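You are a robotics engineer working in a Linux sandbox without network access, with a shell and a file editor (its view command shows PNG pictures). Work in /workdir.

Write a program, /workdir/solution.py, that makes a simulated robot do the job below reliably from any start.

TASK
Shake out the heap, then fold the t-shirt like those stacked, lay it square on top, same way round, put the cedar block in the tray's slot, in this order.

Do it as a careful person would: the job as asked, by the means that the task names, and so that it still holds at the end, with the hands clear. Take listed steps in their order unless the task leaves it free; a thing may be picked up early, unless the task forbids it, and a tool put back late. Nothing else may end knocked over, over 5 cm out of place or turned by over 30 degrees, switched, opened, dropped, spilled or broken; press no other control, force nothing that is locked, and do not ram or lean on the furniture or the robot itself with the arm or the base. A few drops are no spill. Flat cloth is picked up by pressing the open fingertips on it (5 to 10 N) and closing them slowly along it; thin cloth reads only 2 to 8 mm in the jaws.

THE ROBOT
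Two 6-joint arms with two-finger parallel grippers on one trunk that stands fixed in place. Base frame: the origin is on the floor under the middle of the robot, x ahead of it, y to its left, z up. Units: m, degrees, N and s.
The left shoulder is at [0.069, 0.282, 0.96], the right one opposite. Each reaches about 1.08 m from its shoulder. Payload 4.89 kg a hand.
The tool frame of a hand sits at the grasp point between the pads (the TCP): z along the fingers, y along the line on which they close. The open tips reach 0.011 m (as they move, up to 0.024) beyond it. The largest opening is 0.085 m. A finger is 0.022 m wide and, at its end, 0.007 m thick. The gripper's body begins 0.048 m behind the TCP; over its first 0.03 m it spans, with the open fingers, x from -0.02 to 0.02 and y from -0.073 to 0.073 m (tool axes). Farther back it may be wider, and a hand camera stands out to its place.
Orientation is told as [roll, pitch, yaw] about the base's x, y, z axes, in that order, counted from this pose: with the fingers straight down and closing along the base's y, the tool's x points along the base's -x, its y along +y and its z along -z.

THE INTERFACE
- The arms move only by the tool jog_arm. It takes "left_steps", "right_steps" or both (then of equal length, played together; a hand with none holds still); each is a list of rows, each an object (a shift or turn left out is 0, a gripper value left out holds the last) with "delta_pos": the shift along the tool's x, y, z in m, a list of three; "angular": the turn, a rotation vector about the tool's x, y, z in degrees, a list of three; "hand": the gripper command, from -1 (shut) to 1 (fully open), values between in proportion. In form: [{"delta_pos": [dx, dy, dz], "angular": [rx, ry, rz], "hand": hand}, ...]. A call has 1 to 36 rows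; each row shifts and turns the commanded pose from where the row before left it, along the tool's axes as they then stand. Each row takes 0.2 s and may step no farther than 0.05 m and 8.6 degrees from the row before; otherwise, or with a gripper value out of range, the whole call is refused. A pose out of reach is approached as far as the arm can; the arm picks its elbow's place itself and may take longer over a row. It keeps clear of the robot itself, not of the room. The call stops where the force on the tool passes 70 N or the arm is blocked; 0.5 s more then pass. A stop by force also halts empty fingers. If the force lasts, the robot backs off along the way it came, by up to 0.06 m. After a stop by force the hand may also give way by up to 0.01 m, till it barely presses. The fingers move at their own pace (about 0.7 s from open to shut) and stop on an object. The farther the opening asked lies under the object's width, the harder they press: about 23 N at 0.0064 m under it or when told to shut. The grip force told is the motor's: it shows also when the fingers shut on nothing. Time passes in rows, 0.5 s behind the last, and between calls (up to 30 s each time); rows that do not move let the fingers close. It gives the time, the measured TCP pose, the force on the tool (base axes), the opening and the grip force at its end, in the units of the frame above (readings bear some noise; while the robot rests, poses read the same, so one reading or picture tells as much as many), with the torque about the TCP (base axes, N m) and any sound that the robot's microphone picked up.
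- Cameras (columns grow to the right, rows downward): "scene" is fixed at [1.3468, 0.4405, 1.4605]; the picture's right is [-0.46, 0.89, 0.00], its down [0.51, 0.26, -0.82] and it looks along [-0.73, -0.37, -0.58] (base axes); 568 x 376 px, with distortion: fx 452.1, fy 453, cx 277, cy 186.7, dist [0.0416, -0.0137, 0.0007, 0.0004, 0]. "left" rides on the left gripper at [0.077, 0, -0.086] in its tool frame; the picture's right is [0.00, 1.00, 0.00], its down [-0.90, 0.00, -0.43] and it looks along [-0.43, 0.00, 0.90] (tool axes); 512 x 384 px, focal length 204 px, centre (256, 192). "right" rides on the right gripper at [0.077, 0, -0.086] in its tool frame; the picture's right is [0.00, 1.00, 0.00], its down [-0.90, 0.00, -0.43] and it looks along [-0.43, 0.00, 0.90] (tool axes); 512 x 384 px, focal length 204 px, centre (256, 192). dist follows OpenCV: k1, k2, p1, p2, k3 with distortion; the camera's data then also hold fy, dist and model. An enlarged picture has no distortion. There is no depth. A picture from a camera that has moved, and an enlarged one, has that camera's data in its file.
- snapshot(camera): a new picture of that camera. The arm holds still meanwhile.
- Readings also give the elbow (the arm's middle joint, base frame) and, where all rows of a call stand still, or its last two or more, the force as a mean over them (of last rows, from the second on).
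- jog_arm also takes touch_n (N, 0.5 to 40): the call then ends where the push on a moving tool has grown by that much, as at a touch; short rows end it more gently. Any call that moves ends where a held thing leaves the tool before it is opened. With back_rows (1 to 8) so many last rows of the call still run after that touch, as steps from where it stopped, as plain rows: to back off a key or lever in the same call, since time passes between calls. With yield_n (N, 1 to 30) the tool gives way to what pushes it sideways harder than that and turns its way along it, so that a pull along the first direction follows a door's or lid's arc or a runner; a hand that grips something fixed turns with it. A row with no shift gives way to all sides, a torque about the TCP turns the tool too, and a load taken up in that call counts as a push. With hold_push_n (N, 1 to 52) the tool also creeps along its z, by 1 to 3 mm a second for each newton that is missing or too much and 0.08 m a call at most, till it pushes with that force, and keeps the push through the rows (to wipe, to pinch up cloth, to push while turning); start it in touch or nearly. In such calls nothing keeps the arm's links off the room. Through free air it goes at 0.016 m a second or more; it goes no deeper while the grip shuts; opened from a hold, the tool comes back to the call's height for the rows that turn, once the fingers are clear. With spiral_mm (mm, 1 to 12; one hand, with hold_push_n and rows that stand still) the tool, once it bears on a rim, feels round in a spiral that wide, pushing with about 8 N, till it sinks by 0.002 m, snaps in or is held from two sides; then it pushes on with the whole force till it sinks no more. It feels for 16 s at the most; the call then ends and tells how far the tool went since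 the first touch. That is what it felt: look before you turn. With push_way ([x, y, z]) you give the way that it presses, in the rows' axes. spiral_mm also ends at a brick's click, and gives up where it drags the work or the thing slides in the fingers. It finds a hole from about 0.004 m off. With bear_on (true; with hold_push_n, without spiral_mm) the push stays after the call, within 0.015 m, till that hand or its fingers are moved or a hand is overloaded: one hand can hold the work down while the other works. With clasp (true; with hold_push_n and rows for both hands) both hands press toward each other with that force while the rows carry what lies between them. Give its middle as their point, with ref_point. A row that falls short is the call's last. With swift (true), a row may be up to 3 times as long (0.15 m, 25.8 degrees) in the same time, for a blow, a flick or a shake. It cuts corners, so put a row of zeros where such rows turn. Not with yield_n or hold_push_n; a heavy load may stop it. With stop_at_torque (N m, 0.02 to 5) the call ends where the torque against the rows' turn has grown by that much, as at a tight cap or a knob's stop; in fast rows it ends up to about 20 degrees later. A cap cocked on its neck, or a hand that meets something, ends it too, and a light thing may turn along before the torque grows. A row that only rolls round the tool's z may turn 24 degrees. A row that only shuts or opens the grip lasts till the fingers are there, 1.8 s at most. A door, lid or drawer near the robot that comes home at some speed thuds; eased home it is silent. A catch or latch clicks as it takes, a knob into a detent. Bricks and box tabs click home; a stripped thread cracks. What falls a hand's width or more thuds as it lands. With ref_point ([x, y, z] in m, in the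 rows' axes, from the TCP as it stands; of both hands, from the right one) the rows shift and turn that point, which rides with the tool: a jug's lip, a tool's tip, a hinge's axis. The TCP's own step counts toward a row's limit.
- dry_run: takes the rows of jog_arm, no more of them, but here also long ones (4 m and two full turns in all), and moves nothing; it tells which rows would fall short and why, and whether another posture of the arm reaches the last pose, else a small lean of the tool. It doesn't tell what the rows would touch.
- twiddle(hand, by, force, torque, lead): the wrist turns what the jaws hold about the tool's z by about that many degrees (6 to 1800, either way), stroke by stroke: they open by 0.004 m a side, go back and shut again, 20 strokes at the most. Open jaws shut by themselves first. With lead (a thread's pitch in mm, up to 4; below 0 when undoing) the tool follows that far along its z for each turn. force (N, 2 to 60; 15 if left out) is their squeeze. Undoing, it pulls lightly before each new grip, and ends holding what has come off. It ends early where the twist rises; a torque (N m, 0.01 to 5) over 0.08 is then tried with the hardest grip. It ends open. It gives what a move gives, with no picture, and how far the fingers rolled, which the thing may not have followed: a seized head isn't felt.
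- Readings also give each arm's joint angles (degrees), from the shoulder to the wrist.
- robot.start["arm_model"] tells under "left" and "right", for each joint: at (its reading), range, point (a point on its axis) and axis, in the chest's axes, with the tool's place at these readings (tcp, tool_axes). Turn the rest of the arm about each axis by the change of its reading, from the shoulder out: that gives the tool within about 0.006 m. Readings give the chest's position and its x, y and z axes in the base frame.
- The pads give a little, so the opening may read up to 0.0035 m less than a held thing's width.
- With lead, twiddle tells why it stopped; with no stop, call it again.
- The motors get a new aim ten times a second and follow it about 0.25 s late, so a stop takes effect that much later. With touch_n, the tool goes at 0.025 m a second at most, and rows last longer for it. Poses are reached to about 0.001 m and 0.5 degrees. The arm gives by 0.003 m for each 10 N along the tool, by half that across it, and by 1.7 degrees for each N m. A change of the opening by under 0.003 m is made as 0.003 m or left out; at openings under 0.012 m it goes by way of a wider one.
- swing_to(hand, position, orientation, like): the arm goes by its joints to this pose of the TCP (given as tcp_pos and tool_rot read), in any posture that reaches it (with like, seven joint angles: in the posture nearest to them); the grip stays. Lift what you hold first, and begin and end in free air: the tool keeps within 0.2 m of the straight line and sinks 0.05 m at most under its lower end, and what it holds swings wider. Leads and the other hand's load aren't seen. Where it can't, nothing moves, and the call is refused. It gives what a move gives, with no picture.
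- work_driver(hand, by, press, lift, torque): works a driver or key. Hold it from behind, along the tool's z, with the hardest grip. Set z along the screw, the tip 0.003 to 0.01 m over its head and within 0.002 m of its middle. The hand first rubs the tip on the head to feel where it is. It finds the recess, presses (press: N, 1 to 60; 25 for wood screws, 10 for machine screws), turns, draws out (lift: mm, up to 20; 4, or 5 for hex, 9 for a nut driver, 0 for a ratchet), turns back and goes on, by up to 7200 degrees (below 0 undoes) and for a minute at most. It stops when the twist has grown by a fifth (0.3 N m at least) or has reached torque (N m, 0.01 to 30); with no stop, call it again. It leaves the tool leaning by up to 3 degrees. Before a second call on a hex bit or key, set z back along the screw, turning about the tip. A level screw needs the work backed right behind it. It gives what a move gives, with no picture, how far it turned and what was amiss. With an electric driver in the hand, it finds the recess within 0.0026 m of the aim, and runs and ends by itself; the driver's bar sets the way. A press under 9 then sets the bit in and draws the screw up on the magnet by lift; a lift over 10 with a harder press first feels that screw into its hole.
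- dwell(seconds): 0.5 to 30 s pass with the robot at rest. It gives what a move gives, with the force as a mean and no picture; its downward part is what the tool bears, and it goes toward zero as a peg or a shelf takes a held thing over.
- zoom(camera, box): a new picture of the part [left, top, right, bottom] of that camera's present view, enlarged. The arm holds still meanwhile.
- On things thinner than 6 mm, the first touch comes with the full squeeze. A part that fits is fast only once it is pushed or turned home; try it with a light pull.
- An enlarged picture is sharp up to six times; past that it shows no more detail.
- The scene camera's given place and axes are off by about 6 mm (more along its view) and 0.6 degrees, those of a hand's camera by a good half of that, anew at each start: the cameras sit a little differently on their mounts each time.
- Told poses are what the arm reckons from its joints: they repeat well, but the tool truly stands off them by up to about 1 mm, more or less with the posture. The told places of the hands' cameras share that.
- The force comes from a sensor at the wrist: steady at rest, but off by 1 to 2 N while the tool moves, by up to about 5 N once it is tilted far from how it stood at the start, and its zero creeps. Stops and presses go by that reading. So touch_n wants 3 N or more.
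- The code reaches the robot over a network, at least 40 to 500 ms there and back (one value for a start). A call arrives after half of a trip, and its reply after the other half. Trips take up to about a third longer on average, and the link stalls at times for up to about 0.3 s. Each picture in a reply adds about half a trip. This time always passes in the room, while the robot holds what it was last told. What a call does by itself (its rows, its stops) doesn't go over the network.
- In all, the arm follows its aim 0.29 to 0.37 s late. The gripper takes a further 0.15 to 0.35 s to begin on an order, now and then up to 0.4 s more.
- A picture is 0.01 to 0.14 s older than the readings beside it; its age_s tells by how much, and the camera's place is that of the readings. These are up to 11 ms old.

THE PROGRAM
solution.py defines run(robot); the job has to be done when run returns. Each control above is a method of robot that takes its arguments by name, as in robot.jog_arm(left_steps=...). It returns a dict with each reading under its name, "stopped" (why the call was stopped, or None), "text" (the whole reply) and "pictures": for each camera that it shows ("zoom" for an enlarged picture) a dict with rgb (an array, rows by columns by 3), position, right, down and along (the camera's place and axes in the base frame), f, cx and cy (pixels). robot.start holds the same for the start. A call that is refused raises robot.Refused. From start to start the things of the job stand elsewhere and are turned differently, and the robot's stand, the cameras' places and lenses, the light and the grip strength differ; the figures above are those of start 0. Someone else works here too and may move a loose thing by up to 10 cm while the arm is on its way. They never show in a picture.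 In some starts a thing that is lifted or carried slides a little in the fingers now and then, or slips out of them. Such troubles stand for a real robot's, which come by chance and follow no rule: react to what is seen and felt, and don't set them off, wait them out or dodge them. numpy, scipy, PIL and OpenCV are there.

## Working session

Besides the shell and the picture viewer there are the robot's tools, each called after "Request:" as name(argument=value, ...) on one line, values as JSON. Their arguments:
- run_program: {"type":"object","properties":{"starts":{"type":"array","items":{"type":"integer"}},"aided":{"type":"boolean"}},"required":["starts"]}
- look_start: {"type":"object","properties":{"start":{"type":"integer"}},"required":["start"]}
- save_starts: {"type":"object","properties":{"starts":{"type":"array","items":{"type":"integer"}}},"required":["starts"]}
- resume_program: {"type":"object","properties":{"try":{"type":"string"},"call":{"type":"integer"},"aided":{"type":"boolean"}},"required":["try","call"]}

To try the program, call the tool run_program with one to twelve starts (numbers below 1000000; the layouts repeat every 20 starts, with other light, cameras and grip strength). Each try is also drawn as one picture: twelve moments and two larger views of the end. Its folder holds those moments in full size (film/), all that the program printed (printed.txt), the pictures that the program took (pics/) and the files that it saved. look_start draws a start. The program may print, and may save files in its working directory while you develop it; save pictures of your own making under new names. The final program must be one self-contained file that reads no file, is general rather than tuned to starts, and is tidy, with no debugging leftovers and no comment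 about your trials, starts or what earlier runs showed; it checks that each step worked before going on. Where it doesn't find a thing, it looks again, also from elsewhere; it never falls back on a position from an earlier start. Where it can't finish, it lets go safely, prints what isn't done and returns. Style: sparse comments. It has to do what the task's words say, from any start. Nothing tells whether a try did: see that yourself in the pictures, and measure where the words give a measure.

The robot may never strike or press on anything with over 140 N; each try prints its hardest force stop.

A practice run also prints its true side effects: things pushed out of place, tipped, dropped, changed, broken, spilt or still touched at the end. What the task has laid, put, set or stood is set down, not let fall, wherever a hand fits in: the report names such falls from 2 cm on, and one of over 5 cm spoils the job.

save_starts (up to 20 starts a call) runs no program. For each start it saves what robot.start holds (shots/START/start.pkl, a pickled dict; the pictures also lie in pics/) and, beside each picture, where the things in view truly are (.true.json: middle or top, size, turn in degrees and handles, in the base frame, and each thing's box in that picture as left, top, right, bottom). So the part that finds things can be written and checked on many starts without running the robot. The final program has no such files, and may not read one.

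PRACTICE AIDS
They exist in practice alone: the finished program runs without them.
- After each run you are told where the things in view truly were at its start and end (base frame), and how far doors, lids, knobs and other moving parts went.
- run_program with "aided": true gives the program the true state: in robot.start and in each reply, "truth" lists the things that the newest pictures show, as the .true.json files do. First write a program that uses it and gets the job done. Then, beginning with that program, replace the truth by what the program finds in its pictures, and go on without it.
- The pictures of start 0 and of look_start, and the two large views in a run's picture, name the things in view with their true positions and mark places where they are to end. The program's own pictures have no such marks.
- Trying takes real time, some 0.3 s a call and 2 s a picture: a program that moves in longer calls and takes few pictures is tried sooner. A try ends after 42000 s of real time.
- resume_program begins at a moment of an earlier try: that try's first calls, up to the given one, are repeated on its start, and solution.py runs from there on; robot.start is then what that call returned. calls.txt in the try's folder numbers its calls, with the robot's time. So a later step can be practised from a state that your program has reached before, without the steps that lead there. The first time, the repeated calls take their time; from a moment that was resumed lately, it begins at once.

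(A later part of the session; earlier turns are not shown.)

View /workdir/runs/025_start5004/film.png

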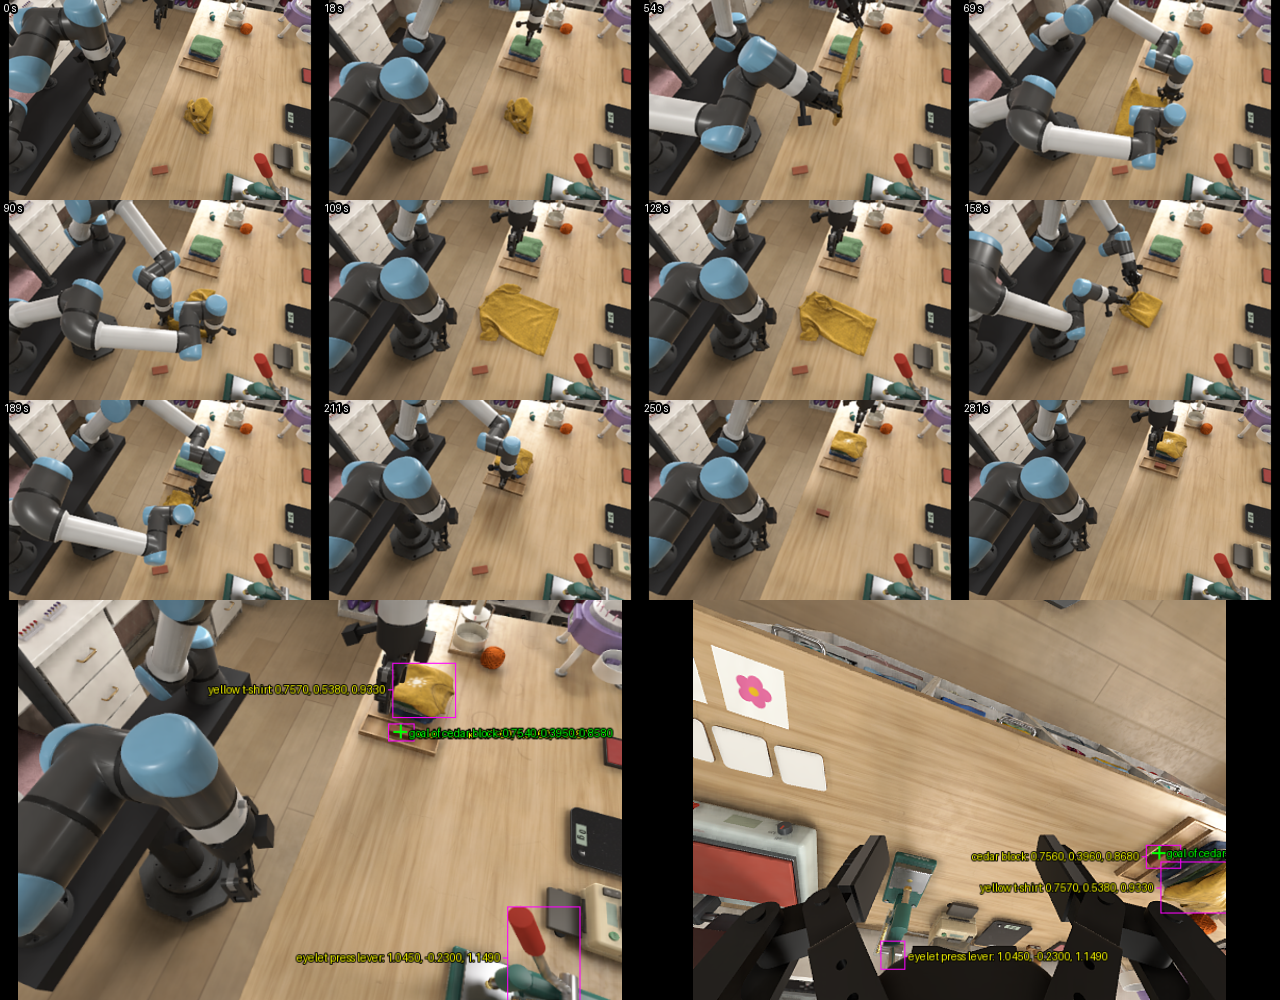

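```bash
cd /workdir && sed -n 354,700p solution.py
```

```text
    def ends(self):
        hull = cv2.convexHull(self.rim.astype(np.float32))[:, 0].astype(float)
        spans = np.linalg.norm(hull[:, None] - hull[None], axis=-1)
        return [hull[k] for k in np.unravel_index(spans.argmax(), spans.shape)]

    def corner_pairs(self):
        """For a shirt that lies folded corner to corner: its apex paired with either end,
        first the far one if they can be the two cuffs, else the near one."""
        a, b = self.ends()
        apart = np.minimum(np.linalg.norm(self.rim - a, axis=1), np.linalg.norm(self.rim - b, axis=1)) > 0.16
        apex = self.rim[np.argmax(np.abs((self.rim - (a + b) / 2) @ axes(heading(b - a))) @ (1, 2.5) * apart)]
        near, far = sorted((a, b), key=lambda end: math.dist(end, apex))
        cuffs = math.dist(far, apex) > 0.37 or math.dist(near, apex) < 0.2
        return [[apex, end] for end in ((far, near) if cuffs else (near, far))]

    def deepest(self):
        return self.points[np.argmin(self.outside(self.points))]

    def inward(self, tip, depth):
        """A point that lies so far inside a tip of the outline."""
        near = self.points[np.linalg.norm(self.points - tip, axis=1) < 0.04]
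        return tip + depth * unit(near.mean(0) - tip)


def signed_distance(mask):
    return np.where(mask, 0.5 - ndimage.distance_transform_edt(mask), ndimage.distance_transform_edt(~mask) - 0.5)


def lookup(field, cells):
    i = np.clip(cells[..., 0] + 0.5, 0, field.shape[0] - 1).astype(int)
    j = np.clip(cells[..., 1] + 0.5, 0, field.shape[1] - 1).astype(int)
    return field[i, j]


def level_height(pics, low, high, heights):
    """The height at which two views of a region agree best."""
    def agreement(z):
        plans = [Plan(p, z, low, high, 0.004) for p in pics]
        seen = plans[0].seen & plans[1].seen
        a, b = ((cv2.GaussianBlur(p.light, (0, 0), 1) - cv2.GaussianBlur(p.light, (0, 0), 4))[seen] for p in plans)
        a, b = np.clip(a, -0.04, 0.04), np.clip(b, -0.04, 0.04)
        return a @ b / (np.linalg.norm(a) * np.linalg.norm(b) + 1e-9)

    return max(heights, key=agreement)


class Tee:
    """The flat shirt's outline in its own frame: down from the top of the collar, and across."""
    LENGTH, HALF = 0.385, 0.141
    SIDE_LINE = np.array([(0.02, 0), (0.015, 0.028), (0, 0.047), (0.041, 0.122), (0.107, 0.227), (0.178, 0.171),
                          (0.162, HALF), (LENGTH, HALF), (LENGTH, 0)])
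    OUTLINE = np.vstack([SIDE_LINE, SIDE_LINE[-2:0:-1] * (1, -1)])
    MIDDLE, PRINT = vec(0.19, 0), vec(0.12, 0)
    COLLAR, SHOULDERS, SIDES, FLANKS, HEM = (np.array([(u, v), (u, -v)]) for u, v in (
        (0.004, 0.047), (0.035, 0.11), (0.27, HALF), (0.34, HALF), (LENGTH, HALF)))
    CORNER, RES = vec(-0.2, -0.4), 0.002

    def __init__(self):
        mask = np.zeros((400, 400), np.uint8)
        cv2.fillPoly(mask, [np.round((self.OUTLINE - self.CORNER)[:, ::-1] / self.RES * 16).astype(np.int32)], 1, shift=4)
        self.field = signed_distance(mask > 0) * self.RES + self.RES / 2
        legs = zip(self.OUTLINE, np.roll(self.OUTLINE, -1, 0))
        self.rim = np.vstack([np.linspace(a, b, 1 + int(np.linalg.norm(b - a) / 0.03), endpoint=False) for a, b in legs])
        self.weight = np.where(np.abs(self.rim[:, 1]) > self.HALF + 0.005, 0.3, 1.0)

    def outside(self, local):
        return lookup(self.field, (local - self.CORNER) / self.RES)

    def misfit(self, patch, rim, guesses):
        """guesses: rows of middle x, y, turn, and a fold line as its normal's angle and its offset from the patch's middle."""
        x, y, turn, angle, offset = (guesses[:, k, None] for k in range(5))
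        c, s = np.cos(turn), np.sin(turn)
        normal = np.stack([np.cos(angle), np.sin(angle)], -1)

        def beyond(p):
            return ((p - patch.middle) * normal).sum(-1) - offset

        def local(p):
            dx, dy = p[..., 0] - x, p[..., 1] - y
            return np.stack([c * dx + s * dy, c * dy - s * dx], -1) + self.MIDDLE

        past = beyond(rim[None])
        mirrored = rim - 2 * (past[..., None] - 0.005) * normal
        seen = np.maximum(np.minimum(self.outside(local(rim[None])), self.outside(local(mirrored))), past)
        u, v = (self.rim - self.MIDDLE).T
        own = np.stack([x + c * u - s * v, y + s * u + c * v], -1)
        past = beyond(own)
        own = own - (np.maximum(past, 0) + np.maximum(past - 0.01, 0))[..., None] * normal
        return (np.minimum(np.abs(seen), 0.025).mean(1)
                + np.clip(patch.outside(own), 0, 0.025) @ self.weight / self.weight.sum())

    def fit(self, patch):
        """The best way to explain a patch as this shirt, flat or folded once."""
        rng = np.random.default_rng(0)
        coarse, fine = (patch.rim[np.linspace(0, len(patch.rim) - 1, n).astype(int)] for n in (40, 120))
        hull = cv2.approxPolyDP(cv2.convexHull(patch.rim.astype(np.float32)), 0.012, True)[:, 0]
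        folds = [(0.0, 1.0)]
        for a, b in zip(hull, np.roll(hull, -1, 0)):
            if np.linalg.norm(b - a) > 0.16:
                normal = unit([b[1] - a[1], a[0] - b[0]])
                normal *= np.sign((a - patch.middle) @ normal)
                folds.append((math.atan2(normal[1], normal[0]), (a - patch.middle) @ normal))
        steps = np.arange(-0.12, 0.121, 0.02)
        grid = np.stack(np.meshgrid(steps, steps, np.radians(np.arange(0, 360, 10))), -1).reshape(-1, 3) + at(patch.middle, 0)
        results = []
        for fold in folds:
            guesses = np.hstack([grid, np.tile(fold, (len(grid), 1))])
            costs = self.misfit(patch, coarse, guesses)
            for _ in range(3):
                best, spread = guesses[costs.argmin()], vec(0.012, 0.012, 0.08, 0.04, 0.008)
                costs[np.cos(guesses[:, 2] - best[2]) > 0.9] = 1
                for _ in range(10):
                    tries = best + spread * rng.standard_normal((80, 5))
                    best = tries[np.argsort(self.misfit(patch, fine, tries))[:8]].mean(0)
                    spread = spread * 0.72
                results.append(Lie(self, patch, best, self.misfit(patch, fine, best[None])[0], fold[1] == 1))
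        flat = [lie for lie in results if lie.flat and lie.misfit < 0.011 and lie.off(self.HEM, self.SHOULDERS, self.SIDES) < 0.016]
        best = min(flat or [lie for lie in results if not lie.flat] or results, key=lambda lie: lie.misfit)
        return best if best.misfit < 0.011 else next(self.lower_bodies(patch, hull), best)

    def lower_bodies(self, patch, hull):
        """Lies that explain only a flat lower body, for a shirt with crumpled shoulders."""
        for a, b in itertools.permutations(hull, 2):
            down = unit([b[1] - a[1], a[0] - b[0]])
            if abs(np.linalg.norm(b - a) - 2 * self.HALF) < 0.02 and (a - patch.middle) @ down > 0.1:
                middle = (a + b) / 2 - (self.LENGTH - self.MIDDLE[0]) * down
                lie = Lie(self, patch, vec(*middle, math.radians(heading(down)), 0, 1), 0.01, True)
                if lie.off(self.HEM, self.FLANKS) < 0.016 and lie.off(self.SIDES) < 0.028:
                    yield lie


class Lie:
    """How the shirt lies: its frame on the table and the one fold that it may have."""

    def __init__(self, tee, patch, guess, misfit, flat):
        self.tee, self.patch, self.misfit, self.flat = tee, patch, misfit, flat
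        self.frame = axes(math.degrees(guess[2]))
        self.origin = guess[:2] - self.frame @ tee.MIDDLE
        self.normal = vec(math.cos(guess[3]), math.sin(guess[3]))
        self.offset = guess[4] + patch.middle @ self.normal

    def past(self, points):
        return points @ self.normal - self.offset

    def mirror(self, points):
        return points - 2 * (self.past(points)[..., None] - 0.005) * self.normal

    def place(self, own):
        """Where points of the shirt's own frame lie."""
        points = self.origin + np.asarray(own) @ self.frame.T
        return np.where(self.past(points)[..., None] > 0.005, self.mirror(points), points)

    def own(self, points):
        return (points - self.origin) @ self.frame

    def off(self, *own):
        """How far these points of the outline lie from the outline that is seen, at most."""
        return np.abs(self.patch.outside(self.place(np.vstack(own)))).max()

    def single(self, own):
        """Whether these points have no other part of the shirt over or under them."""
        points = self.place(own)
        twin = np.maximum(self.tee.outside(self.own(points)), self.tee.outside(self.own(self.mirror(points))))
        return ((twin > 0.012) & (self.past(points) < -0.015)).all()

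    def free(self, own):
        clear = self.patch.area > 0.1 or self.single(own) or self.single(np.clip(own, (0, -0.11), (1, 0.11)))
        return self.misfit < 0.011 and clear and self.off(own) < 0.018

    def unfolded(self, *own):
        """Whether these points of the outline show where they would on a flat shirt."""
        points = self.origin + np.vstack(own) @ self.frame.T
        return self.past(points).max() < 0.005 and np.abs(self.patch.outside(points)).max() < 0.014

    def front_up(self, tint):
        """Whether the body lies front up, going by the print on the chest; None if that is covered."""
        steps = np.arange(-0.028, 0.03, 0.004)
        points = self.place(self.tee.PRINT + np.array(list(itertools.product(steps, steps))))
        points = points[self.past(points) < -0.012]
        shows = (self.patch.plan.read(self.patch.plan.share(tint), points) < 0.45).sum() > 0.2 * len(points)
        if self.past(self.origin + self.frame @ self.tee.PRINT) > 0:
            return not shows
        return bool(shows) if shows or self.single(self.tee.PRINT[None]) else None


def table_edge(plan, y_range):
    """Where along x the floor gives way to the table."""
    columns = (plan.xy[0, :, 1] > y_range[0]) & (plan.xy[0, :, 1] < y_range[1])
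    cues = np.dstack([plan.light, 2 * plan.tint])[:, columns]
    steps = np.linalg.norm(np.median(cues[6:] - cues[:-6], axis=1), axis=-1)
    rows = plan.xy[3:-3, 0, 0]
    return rows[np.argmax(ndimage.gaussian_filter1d(steps, 1.5) * (rows < 0.72))]


def find_slot(plan, middle, turn, sideways):
    """The walled slot at one of these offsets beside a point: its middle, its turn and how clearly it shows."""
    half = SLOT / 2 + WALL / 2
    along, across = np.linspace(-0.9, 0.9, 25) * half[0], np.linspace(-0.7, 0.7, 6) * half[1]
    sides = [(np.c_[along, np.full(25, s * half[1])], vec(0, s), 1.0) for s in (1, -1)]
    sides += [(np.c_[np.full(6, s * half[0]), across], vec(s, 0), 0.5) for s in (1, -1)]

    def contrast(centres, angle):
        frame, total = axes(angle), 0
        for line, out, weight in sides:
            top, inner, outer = (plan.read(plan.light, centres[:, None] + (line + d * out) @ frame.T) for d in (0, -0.006, 0.006))
            total = total + weight * np.clip(2 * top - inner - outer, -0.3, 0.4).mean(1)
        return total / 3

    offsets = np.array([(u, v) for u in np.arange(-0.03, 0.031, 0.003) for v in sideways])
    centres = middle + offsets @ axes(turn).T
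    scores = {angle: contrast(centres, angle) for angle in turn + np.arange(-7, 7.1, 1)}
    angle = max(scores, key=lambda a: scores[a].max())
    return centres[scores[angle].argmax()], angle, scores[angle].max()


def find_block(plan):
    """Middle and heading of the small red-brown block, or None."""
    mask = (plan.tint[..., 0] > 0.18) & (np.abs(plan.tint[..., 1]) < 0.2) & plan.pictured
    found = []
    for patch in plan.patches(mask, 0.0012):
        middle, size, turn = patch.box()
        error = np.abs(np.sort(size)[::-1] - BLOCK[:2]).sum()
        if error < 0.03 and patch.area > 0.75 * size.prod():
            found.append((error, middle, turn + (90 if size[1] > size[0] else 0)))
    return min(found, key=lambda f: f[0])[1:] if found else None


def turned(R, yaw=0.0, tilt=0.0):
    """R tilted ahead and then turned about the vertical."""
    return Rotation.from_euler('yz', [-tilt, yaw], degrees=True).as_matrix() @ R


def blend(a, b, share):
    return a @ Rotation.from_rotvec(share * turn_between(a, b), degrees=True).as_matrix()


def facing(hand, way):
    """The heading of this direction, counted the way round that the hand's wrist prefers."""
    return (heading(way) + 90 * SIDE[hand] + 180) % 360 - 180 - 90 * SIDE[hand]


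def both(value):
    return dict.fromkeys(HANDS, value)


def persist(step, *args):
    """Do a step, and up to twice more if its grip misses; its last argument is how much deeper to grip."""
    for deeper in (0.0, 0.007):
        try:
            return step(*args, deeper)
        except Missed as miss:
            print('Gripping again:', miss)
    return step(*args, 0.014)


class Job:
    def __init__(self, bot):
        self.bot, self.tee = bot, Tee()
        self.table, self.edge, self.line = 0.85, 0.6, 0.05
        self.tint = self.pile_tint = self.pile = self.pile_top = self.pile_size = self.slot = self.tray_home = None

    # Looking

    def posts(self):
        return {'left': (vec(0.72, self.line + 0.07, self.table + 0.4), aim(-5, 5)),
                'right': (vec(0.6, self.line - 0.3, self.table + 0.33), aim(20, 10))}

    def aside(self, hand):
        return {hand: (vec(0.55, 0.35 * SIDE[hand], self.table + 0.33), aim())}

    def retire(self, path=None):
        if path or any(np.linalg.norm(self.bot.pos(h) - post[0]) > 0.02 for h, post in self.posts().items()):
            (path or self.bot.path(True)).dodge(self.posts(), speed=0.55, gaps=both(MAX_GAP)).play()

    def hover(self, hand, point, height, path=None):
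        """A picture from above this point."""
        spot = vec(point[0] + 0.02, point[1], self.table + height)
        R = next((R for R in (aim(0, lean) for lean in range(0, 40, 5)) if reaches(hand, spot, R)), aim(0, 40))
        (path or self.bot.path(True)).to({hand: (spot, R)}, speed=0.5, gaps={hand: MAX_GAP}).play()
        return self.bot.picture(hand)

    def views(self):
        """Pictures of the table from one place after the other."""
        self.retire()
        yield self.bot.picture('left')
        yield self.bot.picture('right')
        for hand in HANDS:
            yield self.hover(hand, vec(self.edge + 0.12, 0.35 * SIDE[hand]), 0.4)

    def cloth(self, pic, height=0.006):
        plan = Plan(pic, self.table + height)
        return next((patch for patch in plan.patches(plan.like(self.tint), 0.003) if patch.middle[0] > self.edge - 0.03), None)

    def look(self, height=0.006):
        for pic in self.views():
            patch = self.cloth(pic, height)
            if patch:
                self.retire()
                return patch
        raise Lost('the t-shirt is not in sight')

    def touch(self, hand, point, high, low):
        """The height at which the fingertips meet something, or None."""
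        R = aim()
        self.bot.path(True).to({hand: tcp(at(point, high + 0.05), R)}, speed=0.5, gaps={hand: 0.02}) \
            .to({hand: tcp(at(point, high), R)}, speed=0.15).play()
        free = self.bot.path().to({hand: tcp(at(point, low), R)}, speed=0.025).play(touch_n=4)
        height = self.bot.pos(hand)[2] - tip_length(0.02)
        self.bot.path().by({hand: 0.08 * UP}).play()
        return None if free else height

    def survey(self):
        """Find the table, the heap and the pile."""
        views = self.views()
        pics = [next(views), next(views)]
        self.table = level_height(pics, (0.62, -0.35), (0.92, 0.35), np.arange(0.7, 1.0, 0.005))
        for pic in itertools.chain(pics[:1], views):
            plan = Plan(pic, self.table)
            self.edge = table_edge(plan, (-0.2, 0.4))
            near = plan.seen & (plan.xy[..., 0] > self.edge) & (plan.xy[..., 0] < self.edge + 0.4)
            things = plan.patches(near & (np.linalg.norm(plan.tint, axis=-1) > 0.3), 0.012)
            if len(things) > 1:
                break
        else:
            raise Trouble('the heap and the pile are not both in sight')
        heap = min(things[:3], key=lambda t: abs(t.middle[1]))
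        pile = next(t for t in things if t is not heap)
        self.tint, self.pile_tint = heap.tint, pile.tint
        bare = max((vec(self.edge + 0.05, y) for y in np.arange(0, 0.21, 0.05)), key=heap.outside)
        touched = self.touch('left', bare, self.table + 0.025, self.table - 0.025)
        if touched is None:
            raise Trouble('the table top was not felt')
        self.table, self.pile_top = touched, touched + 0.07
        self.pile = (plan.eye[:2] + (pile.middle - plan.eye[:2]) * 0.87, 0.0)
        self.find_pile()
        touched = self.touch('left', self.pile[0], self.table + 0.12, self.table + 0.02)
        self.pile_top = touched + 0.001 if touched else self.pile_top
        self.find_pile()

    def find_pile(self):
        for shift in ((0, -0.05), (0, -0.15), (-0.05, 0.08), (0, -0.25)):
            pic = self.hover('left', self.pile[0] + shift, 0.3)
            plan = Plan(pic, self.pile_top - 0.012)
            for patch in plan.patches(plan.like(self.pile_tint), 0.015):
                middle, size, turn = patch.box()
                rims = Plan(pic, self.table + 0.018, middle - 0.26, middle + 0.26, 0.001)
```

```bash
cd /workdir && sed -n 700,1020p solution.py
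```

```text
                rims = Plan(pic, self.table + 0.018, middle - 0.26, middle + 0.26, 0.001)
                centre, slot_turn, clearness = find_slot(rims, middle, turn, np.arange(-0.18, -0.125, 0.002))
                if clearness > 0.15:
                    self.pile, self.pile_size, self.slot = (middle, (turn + slot_turn) / 2), size + 0.012, (centre, slot_turn)
                    return
        raise Trouble('the pile and the tray are not in sight')

    def find_slot(self):
        centre, turn = self.slot
        for shift in ((0, 0.02), (-0.06, -0.04), (0.06, 0.02)):
            rims = Plan(self.hover('left', centre + shift, 0.3), self.table + 0.018, centre - 0.26, centre + 0.26, 0.001)
            found, found_turn, clearness = find_slot(rims, centre + (shift[0], 0), turn, np.arange(-0.11, 0.11, 0.002))
            if clearness > 0.15:
                self.slot, self.pile = (found, found_turn), (self.pile[0] + found - centre, self.pile[1])
                return
        raise Trouble("the tray's slot is not in sight")

    # Taking hold of cloth

    def pinch(self, spots, gap=0.034, thickness=0.002, least_lean=0, onward=None, path=None, feel_from=0.0, least_gap=0.0):
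        """spots: hand -> (where the jaws shall meet, the way from there to the outer finger or None, yaw).
        onward: hand -> points that the fingertips have to reach next."""
        bot = self.bot
        routes = {}
        for h, (point, out, _) in spots.items():
            first = at(point if out is None else point + gap / 2 * out, self.table)
            routes[h] = [first, first + (0.065 + feel_from) * UP] + (onward[h] if onward else [])
        path = path or bot.path(True)
        begin, low, slide = len(path.rows), {}, {}
        for room in (0.02, 0.032, 0.044, 0.056):
            for h, R in postures(routes, {h: spot[2] for h, spot in spots.items()}, least_lean, room).items():
                (point, out, _), across = spots[h], unit(R[:2, 1])
                slide[h] = np.zeros(3) if out is None else at(-gap / 2 * across * np.sign(across @ out), 0)
                rise = thickness + 0.011 * abs(R[2, 0]) + 0.004
                low[h] = (at(point, self.table + rise) - slide[h] - tip_length(gap) * R[:, 2], R)
            del path.rows[begin:]
            path.dodge({h: (p + (0.055 + feel_from) * UP, R) for h, (p, R) in low.items()}, speed=0.55, gaps=dict.fromkeys(spots, gap))
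            if path.wait(1).to({h: (p + feel_from * UP, R) for h, (p, R) in low.items()}, speed=0.15).passes(begin):
                break
        else:
            raise Trouble("the arms would be in each other's way")
        arrived = path.play()
        if arrived and feel_from:
            bot.path().to(low, speed=0.025).play(touch_n=5)
        if arrived:
            push = {h: bot.force(h)[2] for h in spots}
            path = bot.path().by({h: -np.clip(0.0003 * (8 - push[h]) + 0.004 * (push[h] < 3), -0.004, 0.0064) * UP for h in spots}).wait(1)
            for k in range(5, -1, -1):
                path.by({h: slide[h] / 6 for h in spots}, gaps=dict.fromkeys(spots, gap * k / 6))
            path.wait(1, dict.fromkeys(spots, 0.0)).play()
        if not all(self.holds(h) and bot.gap(h) > least_gap for h in spots):
            path = bot.path()
            for k in (1, 2, 3):
                path.by({h: 0.003 * UP - slide[h] / 3 for h in spots}, gaps=dict.fromkeys(spots, gap * k / 3))
            path.wait(1, dict.fromkeys(spots, gap)).by(dict.fromkeys(spots, 0.04 * UP)).by(dict.fromkeys(spots, vec(-0.05, 0, 0.04))).play()
            raise Missed('a hand got no good hold of the cloth')

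    def holds(self, hand):
        return 0.001 < self.bot.gap(hand) < 0.02

    def carry(self, path, hands=HANDS, **options):
        arrived = path.play(**options)
        for h in hands:
            if not self.holds(h):
                raise Trouble('the %s hand has lost the cloth' % h)
        if not arrived and 'touch_n' not in options:
            raise Trouble('a move with the cloth fell short')

    def pinch_edges(self, patch, points, out, inset=0.027, path=None):
        """Both hands clip an edge of the patch near these points."""
        def clip(deeper):
            spots = {h: (patch.edge(point, out) - (inset + deeper) * out, out, facing(h, points[OTHER[h]] - point))
                     for h, point in points.items()}
            self.pinch(spots, gap=0.034 + 1.5 * deeper, path=None if deeper else path)

        persist(clip)

    def grip_point(self, patch, tip):
        """A point a little inside this tip of the outline that lies on the bare table."""
        x, y = patch.points.T
        points = patch.points[(x > self.edge + 0.025) & (y < self.slot[0][1] - 0.07)]
        if not len(points):
            raise Trouble('the t-shirt does not lie on the table')
        cost = np.linalg.norm(points - patch.inward(tip, 0.02), axis=1) + 3 * np.maximum(patch.outside(points) + 0.006, 0)
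        return points[cost.argmin()]

    def last_holder(self):
        """Raise the hands and open all but one that still holds cloth; gives that hand or None."""
        bot = self.bot
        hand = next(filter(self.holds, HANDS), None)
        path = bot.path().wait(2, {h: 0.05 for h in HANDS if h != hand})
        back = max(0.0, *(bot.pos(h)[0] - self.edge - 0.22 for h in HANDS))
        path.by({h: vec(-back, 0, max(0.0, self.table + 0.2 - bot.pos(h)[2])) for h in HANDS}).play()
        return hand

    def put_down(self):
        """Lower any cloth that is held onto the free part of the table."""
        hand = self.last_holder()
        if hand is None:
            return
        s, y = SIDE[hand], self.line - 0.07
        path = self.bot.path(True).to(self.aside(OTHER[hand]), speed=0.5)
        path.to({hand: (vec(0.73, y, self.table + 0.48), aim(-30 * s, 60))}, speed=0.25).wait(2)
        path.to({hand: (vec(0.76, y, self.table + 0.08), aim(-45 * s, 20))}, speed=0.25).play()
        self.bot.path().wait(2, {hand: 0.06}).by({hand: 0.12 * UP}).play()

    # Shaking out

    def shake(self, path, hands):
        for stroke in (1, -1, 1, -1):
            path.by(dict.fromkeys(hands, stroke * vec(-0.055, 0, 0.12)), speed=0.7).wait(1)
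        return path.wait(1)

    def pair(self, x, y, height, half, tilt, lean=10):
        return {h: tcp(vec(x, y + SIDE[h] * half, self.table + height), clip_pose(h, tilt, lean)) for h in HANDS}

    def span(self):
        tips = [self.bot.pos(h) + 0.024 * self.bot.rot(h)[:, 2] for h in HANDS]
        return np.linalg.norm(tips[0] - tips[1])

    def hang(self, drop, slack):
        """Lift the cloth by both hands, draw it taut and shake it; gives half the distance between the hands."""
        bot = self.bot
        path = bot.path(True).by(both(0.055 * UP))
        path.to(self.pair(0.79, self.line + 0.02, drop + 0.06, self.span() / 2 - 0.004, 45), speed=0.35)
        self.carry(self.shake(path, HANDS) if slack > 0.1 else path)
        pull = min(slack, 0.225 - self.span() / 2)
        if pull > 0.003:
            self.carry(bot.path().by({h: vec(0, SIDE[h] * pull, 0) for h in HANDS}, speed=0.025), touch_n=3)
        self.carry(self.shake(bot.path(True).by({h: vec(0, -SIDE[h] * 0.005, 0) for h in HANDS}), HANDS))
        return self.span() / 2

    def lay(self, drop, end, half):
        """Drag the hanging cloth flat towards the robot and let go of it at x = end."""
        wide = max(0.0, half - 0.12)
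        path = self.bot.path(True).to(self.pair(self.edge + 0.425 - 0.7 * wide, self.line + wide, drop, half, 65), speed=0.3)
        self.carry(path.wait(1).to(self.pair(end, self.line, 0.022, half, 30), speed=0.28))
        path = self.bot.path(True).wait(1, both(0.04))
        self.retire(path.by(both(vec(-0.035, 0, 0.012)), speed=0.1).by(both(vec(-0.01, 0, 0.09))))

    def lay_ahead(self, drop, half, curl):
        """Draw the hanging shirt onto the table over its edge, and let go when its lower end has come up.
        curl: how much of the hem is rolled up in the jaws and has to be wiped open."""
        path, y = self.bot.path(True), self.line + 0.005
        path.to(self.pair(self.edge - 0.06, y, drop + 0.04, half, 25, 15), speed=0.35, ease=True).wait(1)
        path.to(self.pair(self.edge - 0.04, y, drop, half, 25, 15), speed=0.2)
        self.carry(path.to(self.pair(self.edge + drop + 0.002 - 0.8 * curl, y, 0.016, half, 25, 20), speed=0.28))
        path = self.bot.path(True).wait(1, both(0.03)).by(both(vec(0.02, 0, 0.004)), speed=0.08)
        self.retire(path.by(both(vec(curl, 0, 0)), speed=0.08).by(both(vec(-0.015, 0, 0.055))))

    def trail(self, hand):
        """Shake the cloth that one hand holds and lay it out in a line across the table."""
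        s = SIDE[hand]
        path = self.bot.path(True).by({hand: 0.06 * UP}).to(self.aside(OTHER[hand]), speed=0.5)
        path.to({hand: (vec(0.74, self.line, self.table + 0.44), aim(-25 * s, 60))}, speed=0.4)
        self.shake(path, [hand]).to({hand: (vec(0.73, self.line - 0.16 * s, self.table + 0.45), aim(-35 * s, 65))}, speed=0.3)
        path.to({hand: (vec(0.76, self.line + 0.02 * s, self.table + 0.24), aim(-40 * s, 40))}, speed=0.3)
        self.carry(path.to({hand: (vec(0.78, self.line + 0.23 * s, self.table + 0.06), clip_pose(hand, 0, 20))}, speed=0.3), [hand])

    def spread_by_ends(self, patch, ends):
        ends = dict(zip(HANDS, sorted(ends, key=lambda p: -p[1])))
        spots = {h: (self.grip_point(patch, ends[h]), None, facing(h, ends[OTHER[h]] - ends[h])) for h in HANDS}
        self.pinch(spots, gap=0.045, thickness=0.004, least_lean=15)
        self.lay(0.3, self.edge + 0.05, self.hang(0.33, 0.15))

    def spread_by_lowest(self, hand):
        """Hang the shirt from this hand and take what hung lowest with the other, till two far corners are held."""
        bot = self.bot
        for k in range(3):
            take = OTHER[hand]
            self.trail(hand)
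            patch = self.cloth(self.hover(take, vec(self.edge + 0.1, self.line + 0.12 * SIDE[take]), 0.36))
            if patch is None:
                raise Trouble('the t-shirt is not in sight')
            reach = patch.rim - bot.pos(hand)[:2]
            tip = patch.rim[np.argmax(np.linalg.norm(reach, axis=1) * (reach[:, 1] * SIDE[take] > 0))]
            self.pinch({take: (self.grip_point(patch, tip), None, facing(take, bot.pos(hand)[:2] - tip))}, gap=0.04, least_lean=15)
            if self.span() > 0.37 or k == 2:
                break
            bot.path().wait(2, {hand: MAX_GAP}).by({hand: 0.1 * UP}).play()
            hand = take
        self.lay(0.3, self.edge + 0.05, self.hang(0.33, 0.08))

    def spread_by_one_end(self, patch, which):
        point = self.grip_point(patch, sorted(patch.ends(), key=lambda p: abs(p[0] - 0.76))[which])
        hand = 'left' if point[1] > self.line else 'right'
        path = self.bot.path(True).to(self.aside(OTHER[hand]), speed=0.5)
        self.pinch({hand: (point, None, -30 * SIDE[hand])}, gap=0.045, thickness=0.004, path=path)
        self.spread_by_lowest(hand)

    def take_edge(self, lie, own, down):
        """Clip the hem or the shoulders; tells whether that edge was the far one."""
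        out = unit(lie.place((own[0, 0] + 0.01 * down, 0)) - lie.place((own[0, 0] - 0.01 * down, 0)))
        left, right = sorted(lie.place(own), key=lambda p: -p[1])
        self.pinch_edges(lie.patch, {'left': left, 'right': right}, out)
        return out[0] * (left - right)[1] > out[1] * (left - right)[0]

    def spread_by_hem(self, lie):
        """Lift the shirt by its hem and lay it face down with its collar towards the robot."""
        far = self.take_edge(lie, Tee.HEM - (0, 0.02) * np.sign(Tee.HEM), 1)
        turn_round = lie.front_up(self.tint) == far
        if turn_round:
            self.change_hands('left' if far else 'right')
        self.lay_ahead(0.365, self.hang(0.365, 0.02), 0.02 if turn_round == far else 0.0)

    def spread_by_shoulders(self, lie):
        self.take_edge(lie, Tee.SHOULDERS, -1)
        self.lay(0.335, self.edge + 0.06, self.hang(0.345, 0.02))

    def change_hands(self, far):
        """Put the two grips down one behind the other and take them up again the other way round."""
        bot, half = self.bot, self.span() / 2 - 0.003

        def tips(share, shift, height):
            across = axes(-90 * SIDE[far] * share)[:, 1]
            return {h: at((self.edge + 0.185, self.line + shift) + SIDE[h] * half * across, self.table + height) for h in HANDS}

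        last = postures({h: [tips(1, -0.09, 0.02)[h], tips(1, -0.115, 0.08)[h]] for h in HANDS},
                        {h: -90 * SIDE[h] - 90 * SIDE[far] for h in HANDS})
        path = bot.path(True).by(both(0.055 * UP))
        for share, shift, height in ((0.33, 0.07, 0.27), (0.67, 0.01, 0.16), (1, -0.09, 0.02)):
            path.to({h: tcp(tip, turned(turned(last[h], 90 * SIDE[far] * (1 - share)), tilt=45 * (1 - share)))
                     for h, tip in tips(share, shift, height).items()}, speed=0.3)
        self.carry(path)
        points = {OTHER[h]: bot.pos(h)[:2] + 0.024 * bot.rot(h)[:2, 2] for h in HANDS}
        path = bot.path(True).wait(1, both(0.04)).by(both(vec(0, -0.025, 0.005)), speed=0.1).by(both(0.055 * UP))
        apart = {h: (vec(0.76, self.line - 0.05 + SIDE[h] * 0.17, self.table + 0.25), clip_pose(h, 15, 0)) for h in HANDS}
        self.retire(path.dodge(apart, speed=0.5))
        patch = self.look()
        self.pinch_edges(patch, points, vec(0, -1), inset=0.021, path=bot.path(True).to(apart, speed=0.55))

    def ready_to_fold(self, lie):
        if not (lie.misfit < 0.011 and lie.frame[0, 0] > 0.98 and lie.unfolded(Tee.COLLAR, Tee.SHOULDERS, Tee.SIDES, Tee.FLANKS)):
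            return False
        low, high = lie.patch.extent(np.eye(2))
        return (lie.front_up(self.tint) is False and low[0] > self.edge - 0.015 and high[0] < self.edge + 0.425
                and abs(lie.patch.middle[1] - self.line) < 0.04)

    def shake_out(self, fresh):
        """Spread the shirt again and again, till it lies flat and face down with its collar towards the robot."""
        hand, troubles, next_pair = None, 0, 0
        for _ in range(14):
            pair, next_pair = next_pair, 0
            try:
                if hand:
                    self.spread_by_lowest(hand)
                else:
                    self.clear_block()
                    lie = self.tee.fit(self.look())
                    if self.ready_to_fold(lie):
                        return lie
                    if troubles < 2 and lie.free(Tee.HEM):
                        self.spread_by_hem(lie)
                    elif troubles < 2 and lie.free(Tee.SHOULDERS):
                        self.spread_by_shoulders(lie)
                    elif troubles < 2 and fresh:
                        self.spread_by_ends(lie.patch, lie.patch.ends())
                    elif not troubles and pair < 2 and math.dist(*lie.patch.ends()) > 0.42:
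                        self.spread_by_ends(lie.patch, lie.patch.corner_pairs()[pair])
                        next_pair = pair + 1
                    else:
                        self.spread_by_one_end(lie.patch, troubles % 2)
                hand, troubles, fresh = None, 0, False
            except Lost:
                raise
            except Trouble as trouble:
                print('Spreading the t-shirt again:', trouble)
                hand, troubles = self.last_holder(), troubles + 1
                if hand and troubles > 2:
                    self.put_down()
                    hand = None
        raise Trouble('the t-shirt would not lie flat')

    # Folding

    def arc(self, point, radius, way, height, share):
        angle = share * math.pi
        return at(point + radius * (1 - math.cos(angle)) * way, self.table + 0.003 + 0.85 * radius * math.sin(angle) + height * share)

    def fold_over(self, flaps, way, finish, **options):
        """flaps: hand -> (point, its distance from the fold, height at the end, yaw). Turns the flap over;
        finish gives a hand's last rotation from its first."""
        bot = self.bot
        self.pinch({h: (flap[0], -way, flap[3]) for h, flap in flaps.items()}, **options)
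        start = {h: bot.rot(h) for h in HANDS}
        path = bot.path()
        for share in np.linspace(0, 1, 10)[1:]:
            path.to({h: tcp(self.arc(point, radius, way, height, share), blend(start[h], finish(h, start[h]), share))
                     for h, (point, radius, height, _) in flaps.items()}, speed=0.17)
        path.play()

    def let_go(self, hands, way):
        """A path that opens these hands, wipes the edge that they held flat and lifts them."""
        path = self.bot.path(True)
        rises = {h: 0.006 * abs(self.bot.rot(h)[2, 1]) + np.clip(0.0008 * (self.bot.force(h)[2] - 2.5), 0, 0.003) for h in hands}
        for gap in (0.015, 0.03):
            path.by({h: at(0.008 * way, rises[h]) for h in hands}, gaps=dict.fromkeys(hands, gap))
        path.wait(1, dict.fromkeys(hands, 0.03)).by(dict.fromkeys(hands, at(0.025 * way, 0.004)), speed=0.08)
        return path.by(dict.fromkeys(hands, vec(-0.025, 0, 0.05)))

    def overhang(self, lie, patch, hand, stations):
        """How far the shirt reaches beyond the pile's width on this hand's side, at these distances from the collar."""
        down, across = lie.own(patch.points).T
        return vec(*(np.max(SIDE[hand] * across[np.abs(down - d) < 0.012], initial=0) for d in stations)) - self.pile_size[1] / 2

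    def fold_side(self, lie, hand, underlay, taper, deeper):
        """This hand takes the hem corner on its own side, the other one the sleeve. The first lets go
        and watches the fold while the second draws it in to the pile's width."""
        patch, along, out = self.look(), lie.frame[:, 0], SIDE[hand] * lie.frame[:, 1]
        half, own = self.pile_size[1] / 2, lie.own(patch.points)
        length = (patch.edge(lie.origin + Tee.LENGTH * along + 0.11 * out, along, 0.05) - lie.origin) @ along
        sleeve = own[(SIDE[hand] * own[:, 1] > Tee.HALF + 0.01) & (own[:, 0] < 0.2), 0]
        sleeve = np.clip(sleeve.mean() if len(sleeve) else 0, 0.095, 0.12)
        flaps = {}
        for h, down, inset, width, height in ((hand, min(length - 0.028, 0.98 - lie.origin[0]), 0.024, half - taper, 0.015),
                                              (OTHER[hand], sleeve, 0.03, half - 0.003, 0.02 + underlay)):
            spine = lie.origin + down * along
            point = patch.edge(spine + 0.16 * out, out, 0.08) - (inset + deeper) * out
            flaps[h] = (point, (point - spine) @ out - (width + 0.005), height, heading(along))
        onward = {h: [self.arc(point, radius, -out, height, share) for share in (0.3, 0.6, 1.0)]
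                  + [at(point - (2 * radius + 0.04) * out, self.table + 0.025)] for h, (point, radius, height, _) in flaps.items()}
```

```bash
cd /workdir/dev && ls; cat crop.py; cat final.sh; cat /workdir/runs/025_start5004/printed.txt; ls /workdir/runs/025_start5004/pics | grep png; cat /workdir/runs/025_start5004/calls.txt | head -120
```

```text
a.png
b.png
build.sh
core.py
core_010.py
core_013.py
core_014.py
core_016.py
core_017.py
core_021.py
core_022.py
crop.py
devlog.py
e1.py
e2.py
e3.py
e4.py
e5.py
e6.py
e7.py
fake.py
final.sh
harness.py
inject.py
job.py
job_010.py
job_011.py
job_012.py
job_013.py
job_014.py
job_016.py
job_017.py
job_021.py
job_022.py
lib.py
lib0.py
mont.py
replay.py
see.py
see_010.py
see_011.py
see_013.py
see_014.py
see_016.py
see_017.py
see_021.py
see_022.py
solution_016.py
solution_017.py
solution_021.py
solution_023.py
solution_025.py
t10.py
t11.py
t12.py
t13.py
t14.py
t15.py
t16.py
t17.py
t18.py
t19.py
t20.py
t21.py
t22.py
t23.py
t24.py
t25.py
t26.py
t27.py
t28.py
t29.py
t3.py
t30.py
t31.py
t32.py
t33.py
t34.py
t35.py
t36.py
t37.py
t38.py
t39.py
t4.py
t40.py
t41.py
t42.py
t5.py
t6.py
t7.py
t8.py
t9.py
tools.py
v1.py
v10.py
v2.py
v3.py
v4.py
v5.py
v6.py
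v7.py
v8.py
v9.py
import sys; sys.path.insert(0,'/workdir/dev')
from tools import *
def crop(path,P,r=0.17,size=400):
    c=load(path); uv=project(c,np.array(P,float)); d=np.linalg.norm(np.array(P)-c['position']); h=r*c['f']/d
    M=np.array([[size/2/h,0,size/2-uv[0]*size/2/h],[0,size/2/h,size*0.4-uv[1]*size/2/h]])
    im=cv2.warpAffine(c['rgb'][:,:,::-1].copy(),M,(size,int(size*0.8)),flags=cv2.INTER_CUBIC)
    t=path.split('/')[-2][-7:]+' '+os.path.basename(path)[:-4]
    cv2.putText(im,t,(4,14),0,0.45,(0,0,0),3);cv2.putText(im,t,(4,14),0,0.45,(255,255,255),1)
    return im
def grid(ims,cols,out):
    h=max(i.shape[0] for i in ims);w=max(i.shape[1] for i in ims)
    ims=[cv2.copyMakeBorder(i,0,h-i.shape[0],0,w-i.shape[1],0) for i in ims]
    while len(ims)%cols: ims.append(np.zeros_like(ims[0]))
    cv2.imwrite(out,np.vstack([np.hstack(ims[k:k+cols]) for k in range(0,len(ims),cols)]))
def g(r,s,pat): return sorted(glob.glob(f'/workdir/runs/{r}_start{s}/p*{pat}*.png'))
#!/bin/sh
cd /workdir; cat dev/core.py dev/see.py dev/job.py | grep -v '# DEV$' > solution.py; python3 -m py_compile solution.py && rm -rf __pycache__
The t-shirt is on the pile and the cedar block in the slot.
000_left.png
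000_right.png
000_scene.png
002_left.png
003_right.png
010_left.png
016_left.png
019_left.png
020_left.png
031_left.png
032_left.png
041_left.png
054_left.png
055_left.png
056_left.png
066_left.png
068_left.png
070_left.png
079_right.png
081_right.png
084_left.png
085_left.png
091_left.png
092_left.png
094_left.png
103_left.png
105_left.png
111_left.png
114_left.png
116_left.png
118_left.png
127_left.png
129_left.png
131_right.png
140_left.png
143_left.png
145_left.png
154_left.png
156_left.png
158_left.png
1 1.9 s jog_arm
2 2.2 s snapshot
3 2.7 s snapshot
4 5.4 s jog_arm
5 8.0 s jog_arm
6 9.6 s jog_arm
7 11.5 s jog_arm
8 11.8 s snapshot
9 14.6 s jog_arm
10 17.9 s jog_arm
11 19.3 s jog_arm
12 21.3 s jog_arm
13 21.6 s snapshot
14 24.7 s jog_arm
15 25.0 s snapshot
16 25.5 s snapshot
17 29.4 s jog_arm
18 44.0 s jog_arm
19 48.2 s jog_arm
20 54.4 s jog_arm
21 57.4 s jog_arm
22 61.2 s jog_arm
23 65.1 s jog_arm
24 65.5 s snapshot
25 66.0 s snapshot
26 69.5 s jog_arm
27 72.3 s jog_arm
28 76.6 s jog_arm
29 76.9 s dry_run
30 81.9 s jog_arm
31 82.3 s snapshot
32 82.8 s dry_run
33 83.1 s dry_run
34 86.7 s jog_arm
35 89.5 s jog_arm
36 92.7 s jog_arm
37 94.8 s jog_arm
38 98.0 s jog_arm
39 102.8 s jog_arm
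40 107.2 s jog_arm
41 107.5 s snapshot
42 108.0 s snapshot
43 108.9 s snapshot
44 109.5 s dry_run
45 109.8 s dry_run
46 112.6 s jog_arm
47 115.4 s jog_arm
48 118.2 s jog_arm
49 121.9 s jog_arm
50 122.3 s snapshot
51 123.6 s jog_arm
52 124.0 s snapshot
53 127.5 s jog_arm
54 127.8 s snapshot
55 128.4 s dry_run
56 128.7 s dry_run
57 131.3 s jog_arm
58 134.1 s jog_arm
59 137.0 s jog_arm
60 140.7 s jog_arm
61 141.0 s snapshot
62 142.6 s jog_arm
63 142.9 s snapshot
64 146.6 s jog_arm
65 146.9 s snapshot
66 147.4 s snapshot
67 150.3 s jog_arm
68 153.1 s jog_arm
69 158.1 s jog_arm
70 161.9 s jog_arm
71 162.2 s snapshot
72 162.8 s snapshot
73 164.9 s jog_arm
74 165.2 s snapshot
75 167.7 s jog_arm
76 169.7 s jog_arm
77 171.5 s jog_arm
78 175.0 s jog_arm
79 177.8 s jog_arm
80 179.9 s jog_arm
81 180.2 s snapshot
82 183.2 s jog_arm
83 183.4 s snapshot
84 186.5 s jog_arm
85 189.3 s jog_arm
86 194.7 s jog_arm
87 199.2 s jog_arm
88 199.6 s snapshot
89 202.2 s jog_arm
90 202.5 s snapshot
91 205.2 s jog_arm
92 205.5 s snapshot
93 208.5 s jog_arm
94 208.8 s snapshot
95 211.4 s jog_arm
96 214.1 s jog_arm
97 215.8 s jog_arm
98 219.5 s jog_arm
99 221.8 s jog_arm
100 223.9 s jog_arm
101 224.2 s snapshot
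102 226.5 s jog_arm
103 226.8 s snapshot
104 228.4 s jog_arm
105 228.8 s snapshot
106 231.5 s jog_arm
107 233.5 s jog_arm
108 235.9 s jog_arm
109 239.7 s jog_arm
110 242.2 s jog_arm
111 244.6 s jog_arm
112 247.3 s jog_arm
113 247.6 s snapshot
114 250.5 s jog_arm
115 250.8 s snapshot
116 253.2 s jog_arm
117 253.5 s snapshot
118 257.7 s jog_arm
119 259.9 s jog_arm
120 261.4 s jog_arm
```

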